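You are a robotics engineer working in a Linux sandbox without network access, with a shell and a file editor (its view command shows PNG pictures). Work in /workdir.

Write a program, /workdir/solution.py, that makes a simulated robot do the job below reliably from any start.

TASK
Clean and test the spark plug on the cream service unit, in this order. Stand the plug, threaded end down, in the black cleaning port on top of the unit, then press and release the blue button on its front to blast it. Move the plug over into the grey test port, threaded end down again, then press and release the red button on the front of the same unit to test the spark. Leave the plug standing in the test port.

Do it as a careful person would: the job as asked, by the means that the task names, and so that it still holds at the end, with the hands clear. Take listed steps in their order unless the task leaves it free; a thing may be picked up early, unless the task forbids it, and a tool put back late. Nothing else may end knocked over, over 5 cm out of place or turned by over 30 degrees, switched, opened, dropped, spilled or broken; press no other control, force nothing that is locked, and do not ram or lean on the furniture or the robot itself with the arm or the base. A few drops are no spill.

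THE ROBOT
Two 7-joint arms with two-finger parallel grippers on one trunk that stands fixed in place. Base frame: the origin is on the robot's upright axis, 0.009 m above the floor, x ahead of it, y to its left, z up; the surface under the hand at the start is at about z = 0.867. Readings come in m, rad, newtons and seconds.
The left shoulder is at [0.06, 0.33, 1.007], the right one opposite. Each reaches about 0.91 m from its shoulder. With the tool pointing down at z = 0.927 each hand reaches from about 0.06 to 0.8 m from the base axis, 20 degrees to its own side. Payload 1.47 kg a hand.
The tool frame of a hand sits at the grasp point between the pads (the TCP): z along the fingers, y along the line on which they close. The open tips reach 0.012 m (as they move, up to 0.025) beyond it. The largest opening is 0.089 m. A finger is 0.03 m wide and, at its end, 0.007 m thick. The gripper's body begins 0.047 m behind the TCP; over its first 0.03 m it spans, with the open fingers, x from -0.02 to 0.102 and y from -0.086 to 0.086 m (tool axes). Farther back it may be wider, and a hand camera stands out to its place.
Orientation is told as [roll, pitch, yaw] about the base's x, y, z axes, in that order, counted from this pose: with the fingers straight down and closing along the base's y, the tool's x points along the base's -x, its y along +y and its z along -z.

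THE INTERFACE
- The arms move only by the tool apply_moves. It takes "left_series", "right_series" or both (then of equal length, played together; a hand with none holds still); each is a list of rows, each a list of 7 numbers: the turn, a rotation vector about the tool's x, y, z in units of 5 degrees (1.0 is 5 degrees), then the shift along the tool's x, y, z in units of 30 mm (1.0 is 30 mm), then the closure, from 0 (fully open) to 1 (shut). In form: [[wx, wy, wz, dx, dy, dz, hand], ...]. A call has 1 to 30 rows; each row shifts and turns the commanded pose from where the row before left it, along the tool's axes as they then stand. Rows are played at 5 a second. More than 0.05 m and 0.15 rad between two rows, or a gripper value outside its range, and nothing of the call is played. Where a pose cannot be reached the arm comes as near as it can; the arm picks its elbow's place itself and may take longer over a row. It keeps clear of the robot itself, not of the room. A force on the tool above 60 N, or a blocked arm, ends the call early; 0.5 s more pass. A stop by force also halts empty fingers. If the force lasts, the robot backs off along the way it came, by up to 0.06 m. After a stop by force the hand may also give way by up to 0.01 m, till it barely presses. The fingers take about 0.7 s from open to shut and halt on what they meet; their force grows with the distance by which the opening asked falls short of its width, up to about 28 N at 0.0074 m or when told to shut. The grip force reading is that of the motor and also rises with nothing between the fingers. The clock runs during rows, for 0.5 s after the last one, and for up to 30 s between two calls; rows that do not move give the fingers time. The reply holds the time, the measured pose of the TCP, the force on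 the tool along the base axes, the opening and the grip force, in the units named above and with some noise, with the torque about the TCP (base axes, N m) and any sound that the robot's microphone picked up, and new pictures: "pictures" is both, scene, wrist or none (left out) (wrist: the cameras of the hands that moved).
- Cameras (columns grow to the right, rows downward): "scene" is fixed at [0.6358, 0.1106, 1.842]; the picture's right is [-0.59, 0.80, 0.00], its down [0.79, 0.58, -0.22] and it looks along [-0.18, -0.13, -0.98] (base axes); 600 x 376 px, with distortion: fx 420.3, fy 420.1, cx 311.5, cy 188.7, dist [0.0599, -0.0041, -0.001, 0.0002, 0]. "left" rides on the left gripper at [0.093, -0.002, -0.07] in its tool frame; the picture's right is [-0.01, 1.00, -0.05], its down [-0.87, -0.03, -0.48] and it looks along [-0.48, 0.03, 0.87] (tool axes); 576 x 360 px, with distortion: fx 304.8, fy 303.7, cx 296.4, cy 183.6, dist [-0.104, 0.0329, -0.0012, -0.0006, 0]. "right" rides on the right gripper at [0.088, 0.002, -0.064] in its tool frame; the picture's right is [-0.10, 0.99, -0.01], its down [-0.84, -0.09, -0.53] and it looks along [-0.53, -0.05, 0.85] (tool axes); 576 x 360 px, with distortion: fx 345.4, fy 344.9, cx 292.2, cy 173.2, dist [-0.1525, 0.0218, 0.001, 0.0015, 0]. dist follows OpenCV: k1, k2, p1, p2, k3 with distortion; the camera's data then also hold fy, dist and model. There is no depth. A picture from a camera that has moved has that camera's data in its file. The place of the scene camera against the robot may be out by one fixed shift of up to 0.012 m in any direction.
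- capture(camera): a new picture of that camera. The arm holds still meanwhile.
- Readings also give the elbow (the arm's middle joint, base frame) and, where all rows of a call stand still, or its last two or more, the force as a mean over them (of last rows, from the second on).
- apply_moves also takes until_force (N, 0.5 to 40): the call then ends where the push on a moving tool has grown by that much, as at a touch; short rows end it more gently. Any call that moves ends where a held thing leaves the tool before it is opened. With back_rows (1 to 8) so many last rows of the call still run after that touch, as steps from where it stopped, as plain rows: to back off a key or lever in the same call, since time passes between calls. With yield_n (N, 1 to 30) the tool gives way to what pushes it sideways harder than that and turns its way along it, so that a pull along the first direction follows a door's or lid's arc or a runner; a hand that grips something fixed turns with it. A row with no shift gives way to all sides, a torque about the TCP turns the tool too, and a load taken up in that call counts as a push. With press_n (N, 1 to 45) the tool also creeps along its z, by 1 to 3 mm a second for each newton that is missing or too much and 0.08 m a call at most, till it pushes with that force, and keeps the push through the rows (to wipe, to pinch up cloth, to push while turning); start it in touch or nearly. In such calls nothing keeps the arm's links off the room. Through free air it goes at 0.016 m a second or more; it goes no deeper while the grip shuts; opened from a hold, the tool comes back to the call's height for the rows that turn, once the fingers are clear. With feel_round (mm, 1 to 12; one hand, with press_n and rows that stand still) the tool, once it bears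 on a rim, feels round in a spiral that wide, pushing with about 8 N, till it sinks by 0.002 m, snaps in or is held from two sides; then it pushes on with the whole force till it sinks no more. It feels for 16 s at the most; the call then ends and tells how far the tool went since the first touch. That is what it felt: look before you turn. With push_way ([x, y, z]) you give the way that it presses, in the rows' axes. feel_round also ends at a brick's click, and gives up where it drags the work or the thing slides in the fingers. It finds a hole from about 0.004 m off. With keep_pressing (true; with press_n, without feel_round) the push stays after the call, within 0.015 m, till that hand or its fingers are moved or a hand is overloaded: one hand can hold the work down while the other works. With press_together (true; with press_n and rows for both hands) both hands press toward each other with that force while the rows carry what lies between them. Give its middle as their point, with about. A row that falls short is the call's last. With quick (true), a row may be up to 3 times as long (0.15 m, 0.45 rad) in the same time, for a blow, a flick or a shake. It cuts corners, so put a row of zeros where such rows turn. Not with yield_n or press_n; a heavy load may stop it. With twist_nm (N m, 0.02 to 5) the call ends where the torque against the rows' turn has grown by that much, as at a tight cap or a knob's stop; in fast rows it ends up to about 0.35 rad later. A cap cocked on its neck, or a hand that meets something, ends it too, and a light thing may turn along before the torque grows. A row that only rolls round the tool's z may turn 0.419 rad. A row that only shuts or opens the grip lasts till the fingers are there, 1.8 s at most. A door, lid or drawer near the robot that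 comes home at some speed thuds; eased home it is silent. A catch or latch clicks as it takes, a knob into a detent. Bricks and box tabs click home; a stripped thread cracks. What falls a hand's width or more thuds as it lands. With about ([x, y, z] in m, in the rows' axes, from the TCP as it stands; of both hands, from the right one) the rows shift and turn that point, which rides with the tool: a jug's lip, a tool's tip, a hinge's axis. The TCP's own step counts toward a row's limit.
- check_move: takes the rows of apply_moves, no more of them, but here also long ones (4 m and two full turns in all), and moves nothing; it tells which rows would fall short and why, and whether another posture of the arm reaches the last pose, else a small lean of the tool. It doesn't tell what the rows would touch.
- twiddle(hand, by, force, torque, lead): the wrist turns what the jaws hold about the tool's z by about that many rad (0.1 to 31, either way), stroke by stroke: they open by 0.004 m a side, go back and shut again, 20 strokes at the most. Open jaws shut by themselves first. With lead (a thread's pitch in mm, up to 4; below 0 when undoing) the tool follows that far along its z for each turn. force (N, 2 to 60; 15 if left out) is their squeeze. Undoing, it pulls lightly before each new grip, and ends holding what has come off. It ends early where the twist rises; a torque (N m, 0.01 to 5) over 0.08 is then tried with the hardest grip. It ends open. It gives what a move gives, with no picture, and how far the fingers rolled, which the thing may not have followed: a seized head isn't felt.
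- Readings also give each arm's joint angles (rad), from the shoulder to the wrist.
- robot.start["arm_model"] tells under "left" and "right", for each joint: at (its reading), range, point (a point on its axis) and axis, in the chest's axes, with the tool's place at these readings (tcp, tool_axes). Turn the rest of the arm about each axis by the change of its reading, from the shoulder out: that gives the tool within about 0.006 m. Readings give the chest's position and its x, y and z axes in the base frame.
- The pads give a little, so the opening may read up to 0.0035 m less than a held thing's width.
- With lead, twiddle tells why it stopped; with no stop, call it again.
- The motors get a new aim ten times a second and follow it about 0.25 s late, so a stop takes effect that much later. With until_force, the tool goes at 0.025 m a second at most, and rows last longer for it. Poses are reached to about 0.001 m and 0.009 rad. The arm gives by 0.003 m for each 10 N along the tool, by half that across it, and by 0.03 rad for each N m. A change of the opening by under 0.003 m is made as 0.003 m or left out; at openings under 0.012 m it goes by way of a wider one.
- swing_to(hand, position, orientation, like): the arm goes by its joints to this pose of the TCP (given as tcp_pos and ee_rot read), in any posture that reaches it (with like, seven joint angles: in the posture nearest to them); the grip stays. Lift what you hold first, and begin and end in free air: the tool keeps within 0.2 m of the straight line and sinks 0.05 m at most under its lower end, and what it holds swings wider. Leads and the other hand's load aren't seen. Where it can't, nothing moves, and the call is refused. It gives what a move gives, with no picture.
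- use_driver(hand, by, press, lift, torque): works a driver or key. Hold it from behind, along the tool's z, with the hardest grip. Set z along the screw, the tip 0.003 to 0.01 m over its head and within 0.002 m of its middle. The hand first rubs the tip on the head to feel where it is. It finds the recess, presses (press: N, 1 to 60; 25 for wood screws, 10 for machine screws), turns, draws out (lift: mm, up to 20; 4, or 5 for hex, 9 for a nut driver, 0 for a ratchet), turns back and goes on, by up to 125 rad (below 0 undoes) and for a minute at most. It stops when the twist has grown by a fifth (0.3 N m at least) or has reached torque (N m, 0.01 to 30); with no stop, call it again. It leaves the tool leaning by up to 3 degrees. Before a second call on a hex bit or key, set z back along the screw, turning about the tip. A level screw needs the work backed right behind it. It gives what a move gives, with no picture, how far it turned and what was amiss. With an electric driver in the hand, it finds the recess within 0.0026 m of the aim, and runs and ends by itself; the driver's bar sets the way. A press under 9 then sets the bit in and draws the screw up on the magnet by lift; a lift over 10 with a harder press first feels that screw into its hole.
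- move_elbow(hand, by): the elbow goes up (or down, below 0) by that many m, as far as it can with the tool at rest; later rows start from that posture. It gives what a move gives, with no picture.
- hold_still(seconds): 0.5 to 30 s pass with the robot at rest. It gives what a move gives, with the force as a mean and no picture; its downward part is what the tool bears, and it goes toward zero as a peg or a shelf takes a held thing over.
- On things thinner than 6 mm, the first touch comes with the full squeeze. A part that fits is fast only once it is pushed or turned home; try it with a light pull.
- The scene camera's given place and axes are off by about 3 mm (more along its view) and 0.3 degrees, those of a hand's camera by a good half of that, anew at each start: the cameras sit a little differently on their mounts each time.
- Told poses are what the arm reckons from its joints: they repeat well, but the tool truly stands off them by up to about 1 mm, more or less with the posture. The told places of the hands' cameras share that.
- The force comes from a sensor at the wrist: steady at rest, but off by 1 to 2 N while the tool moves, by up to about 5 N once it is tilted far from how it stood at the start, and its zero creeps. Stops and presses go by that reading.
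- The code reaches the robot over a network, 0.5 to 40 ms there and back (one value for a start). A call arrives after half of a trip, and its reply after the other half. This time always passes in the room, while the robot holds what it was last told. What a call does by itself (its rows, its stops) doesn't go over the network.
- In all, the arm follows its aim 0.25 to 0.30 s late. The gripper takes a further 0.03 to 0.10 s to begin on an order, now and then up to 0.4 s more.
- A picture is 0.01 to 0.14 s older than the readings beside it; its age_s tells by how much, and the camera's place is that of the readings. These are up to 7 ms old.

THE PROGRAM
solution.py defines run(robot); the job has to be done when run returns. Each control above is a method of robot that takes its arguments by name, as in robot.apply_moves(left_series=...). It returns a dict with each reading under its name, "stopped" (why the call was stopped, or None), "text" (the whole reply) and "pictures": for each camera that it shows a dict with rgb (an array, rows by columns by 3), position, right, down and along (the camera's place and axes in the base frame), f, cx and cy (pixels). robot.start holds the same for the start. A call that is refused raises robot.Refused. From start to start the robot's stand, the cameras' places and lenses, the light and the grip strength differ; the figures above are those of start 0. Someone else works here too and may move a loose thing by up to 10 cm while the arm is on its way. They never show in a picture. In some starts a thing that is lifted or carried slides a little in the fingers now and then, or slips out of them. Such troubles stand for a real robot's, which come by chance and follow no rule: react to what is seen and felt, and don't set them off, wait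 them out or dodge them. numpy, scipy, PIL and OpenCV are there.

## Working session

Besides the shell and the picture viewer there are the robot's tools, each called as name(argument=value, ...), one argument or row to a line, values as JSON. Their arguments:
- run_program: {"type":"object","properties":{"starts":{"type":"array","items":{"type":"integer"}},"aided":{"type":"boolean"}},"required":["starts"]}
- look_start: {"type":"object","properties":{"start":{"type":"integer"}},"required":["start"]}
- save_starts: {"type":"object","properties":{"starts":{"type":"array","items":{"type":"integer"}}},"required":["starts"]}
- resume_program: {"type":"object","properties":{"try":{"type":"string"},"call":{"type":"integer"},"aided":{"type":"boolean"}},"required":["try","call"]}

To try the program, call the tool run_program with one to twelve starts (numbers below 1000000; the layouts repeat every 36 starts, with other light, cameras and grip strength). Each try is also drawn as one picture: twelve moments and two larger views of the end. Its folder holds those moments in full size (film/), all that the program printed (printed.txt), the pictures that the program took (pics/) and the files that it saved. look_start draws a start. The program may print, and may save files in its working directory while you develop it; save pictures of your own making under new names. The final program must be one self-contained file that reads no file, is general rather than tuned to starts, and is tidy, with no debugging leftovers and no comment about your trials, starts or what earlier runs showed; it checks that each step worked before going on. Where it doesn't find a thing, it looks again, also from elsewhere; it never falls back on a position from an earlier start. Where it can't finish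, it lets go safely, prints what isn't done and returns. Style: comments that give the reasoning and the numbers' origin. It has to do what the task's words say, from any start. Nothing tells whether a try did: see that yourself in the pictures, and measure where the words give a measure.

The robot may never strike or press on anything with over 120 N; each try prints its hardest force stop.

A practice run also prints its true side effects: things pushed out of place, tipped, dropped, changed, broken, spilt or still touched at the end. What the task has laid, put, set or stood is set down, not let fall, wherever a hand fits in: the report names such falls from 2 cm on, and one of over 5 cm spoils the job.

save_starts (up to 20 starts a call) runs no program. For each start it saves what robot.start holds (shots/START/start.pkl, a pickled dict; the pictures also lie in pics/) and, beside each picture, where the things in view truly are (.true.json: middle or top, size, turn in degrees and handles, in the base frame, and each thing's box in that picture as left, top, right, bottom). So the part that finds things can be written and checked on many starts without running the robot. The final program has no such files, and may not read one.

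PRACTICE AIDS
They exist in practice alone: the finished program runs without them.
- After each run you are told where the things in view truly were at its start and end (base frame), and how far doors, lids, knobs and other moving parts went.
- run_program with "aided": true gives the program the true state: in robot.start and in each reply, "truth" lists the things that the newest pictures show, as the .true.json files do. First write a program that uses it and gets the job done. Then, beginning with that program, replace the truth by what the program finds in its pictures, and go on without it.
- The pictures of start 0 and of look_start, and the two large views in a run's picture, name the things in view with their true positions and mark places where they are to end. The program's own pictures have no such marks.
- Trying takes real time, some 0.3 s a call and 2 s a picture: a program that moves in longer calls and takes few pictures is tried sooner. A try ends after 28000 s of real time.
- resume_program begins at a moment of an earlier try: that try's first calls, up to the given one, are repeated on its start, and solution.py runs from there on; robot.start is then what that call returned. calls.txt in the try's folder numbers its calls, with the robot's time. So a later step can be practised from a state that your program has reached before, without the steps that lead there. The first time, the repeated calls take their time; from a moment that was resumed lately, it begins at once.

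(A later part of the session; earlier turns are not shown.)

View /tmp/final0.png

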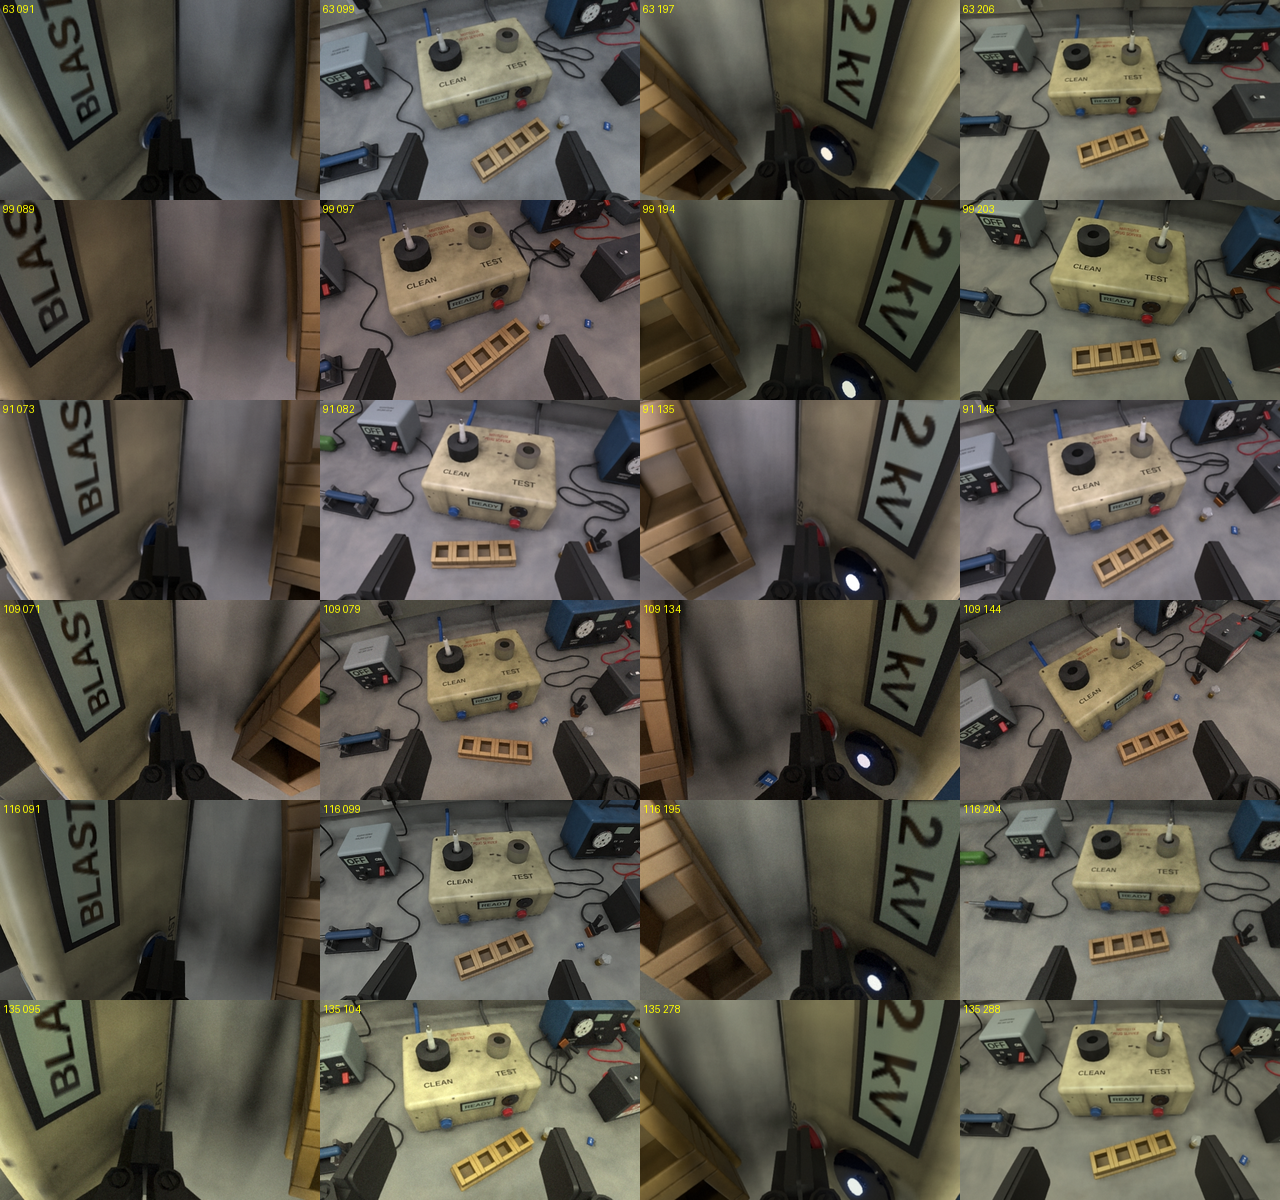

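View /tmp/final1.png

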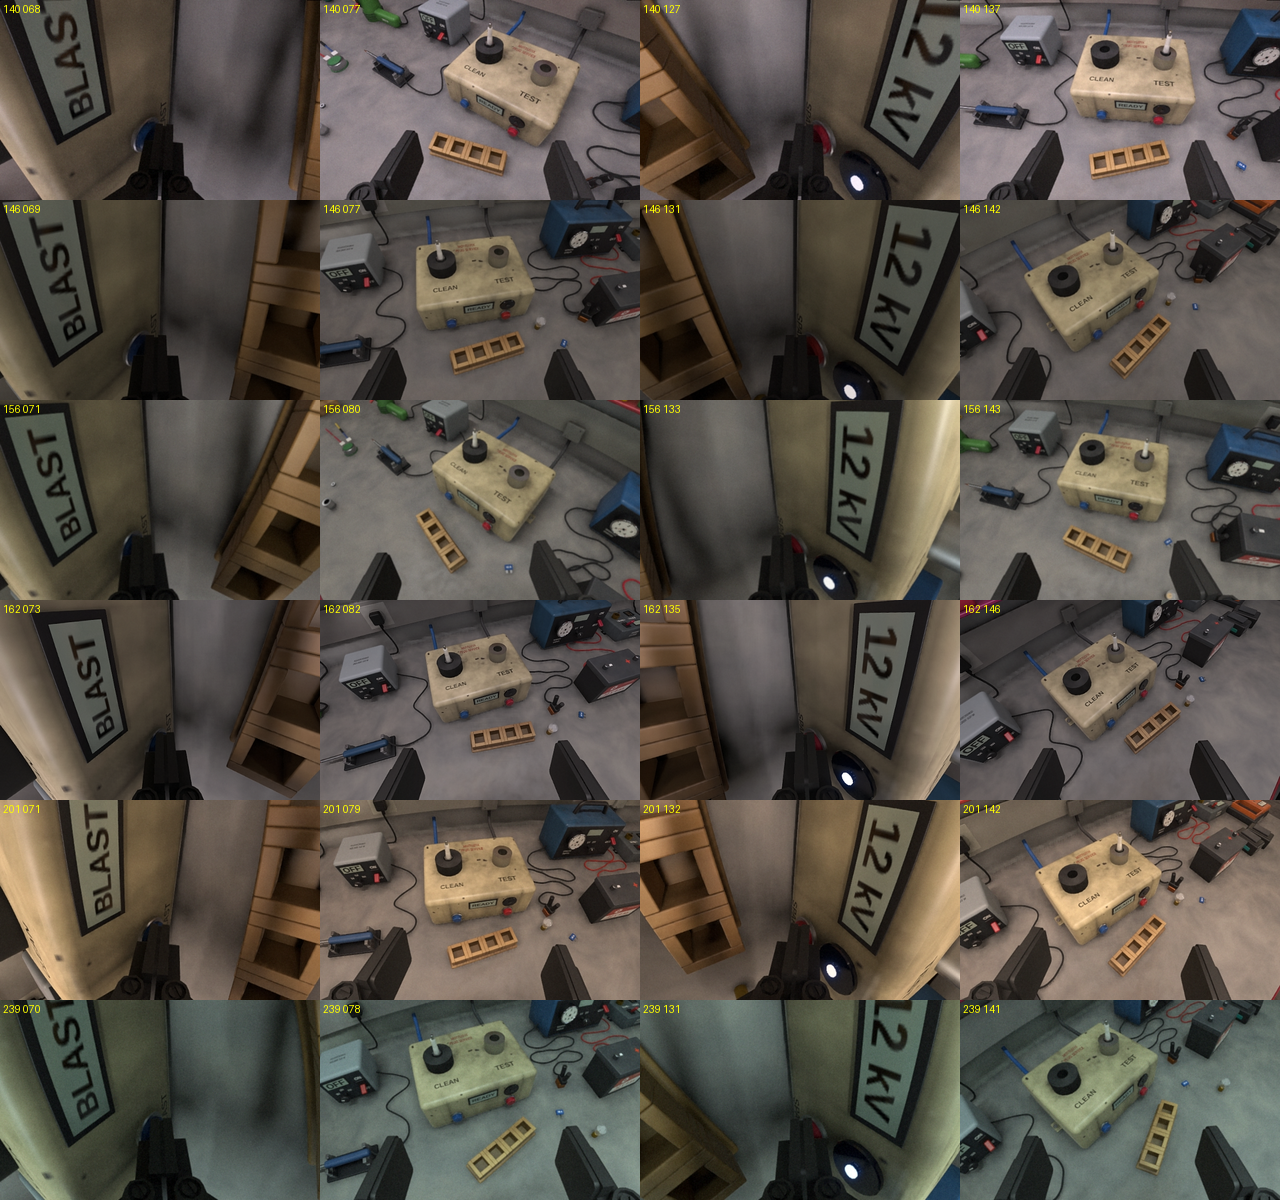

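View /workdir/runs/028_start135/film.png

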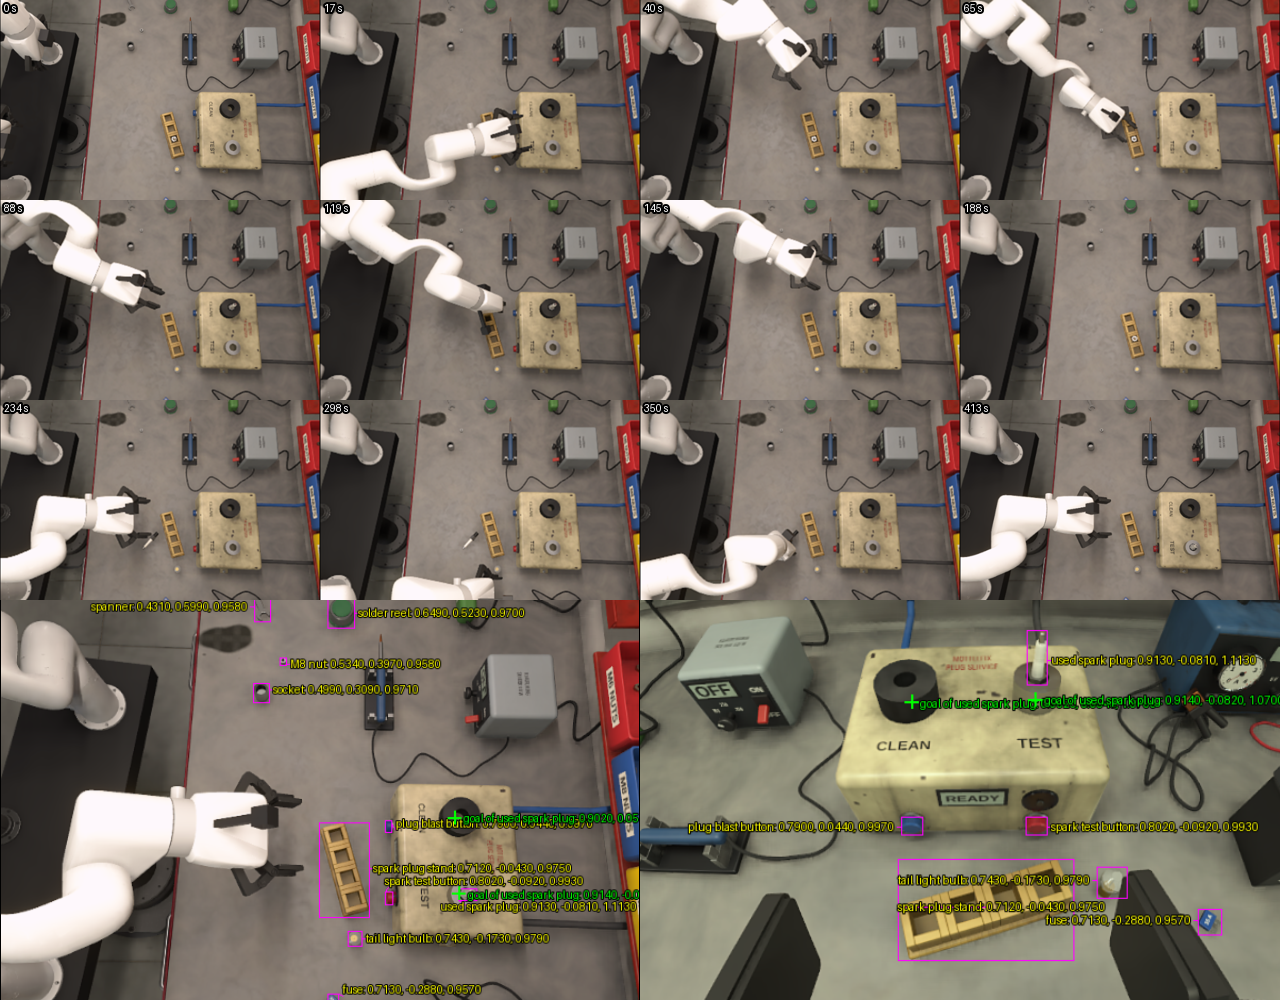

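View /workdir/runs/028_start116/film.png

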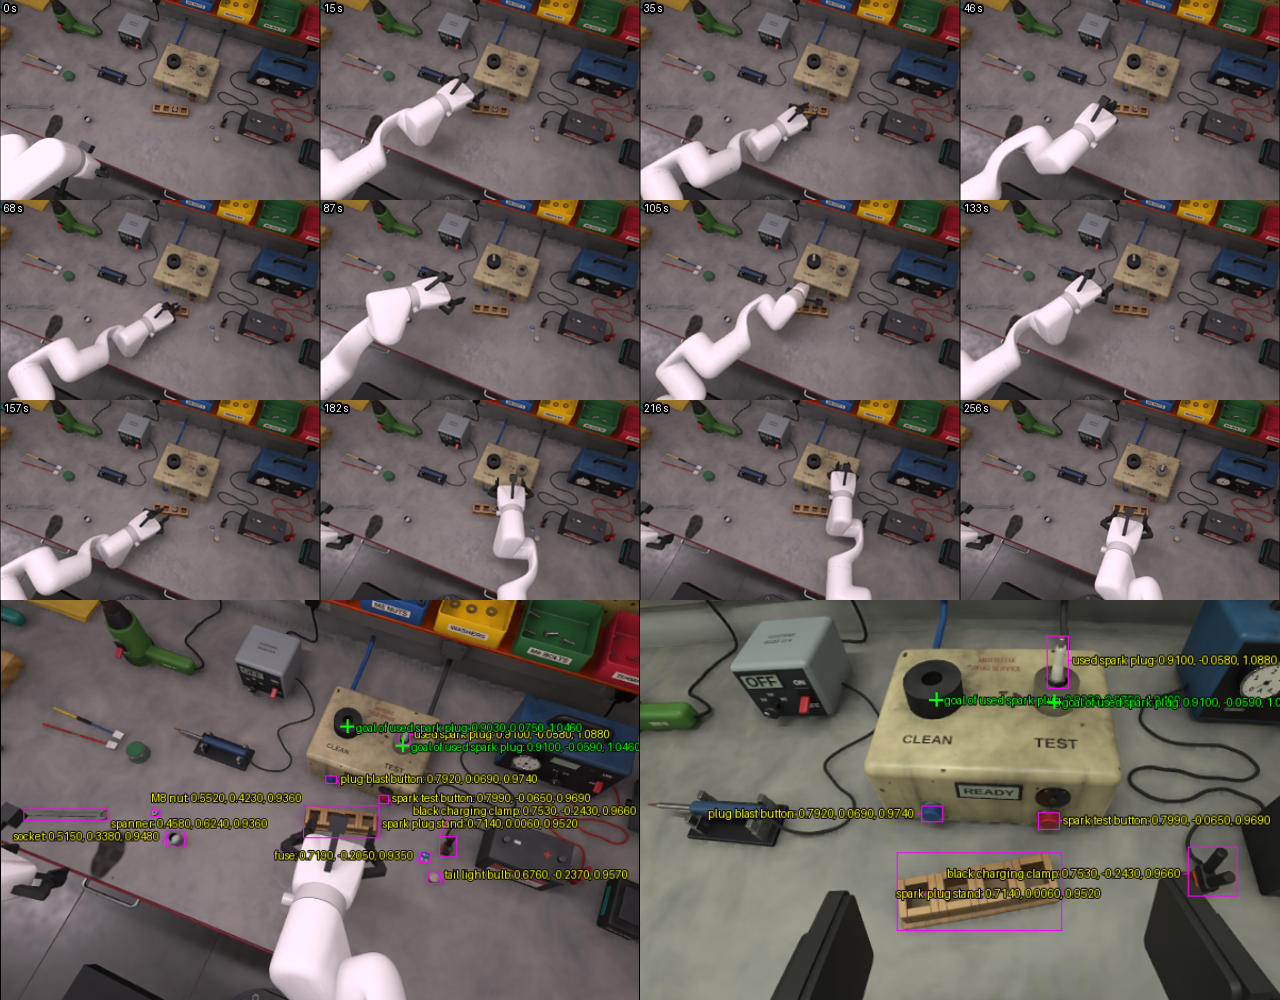

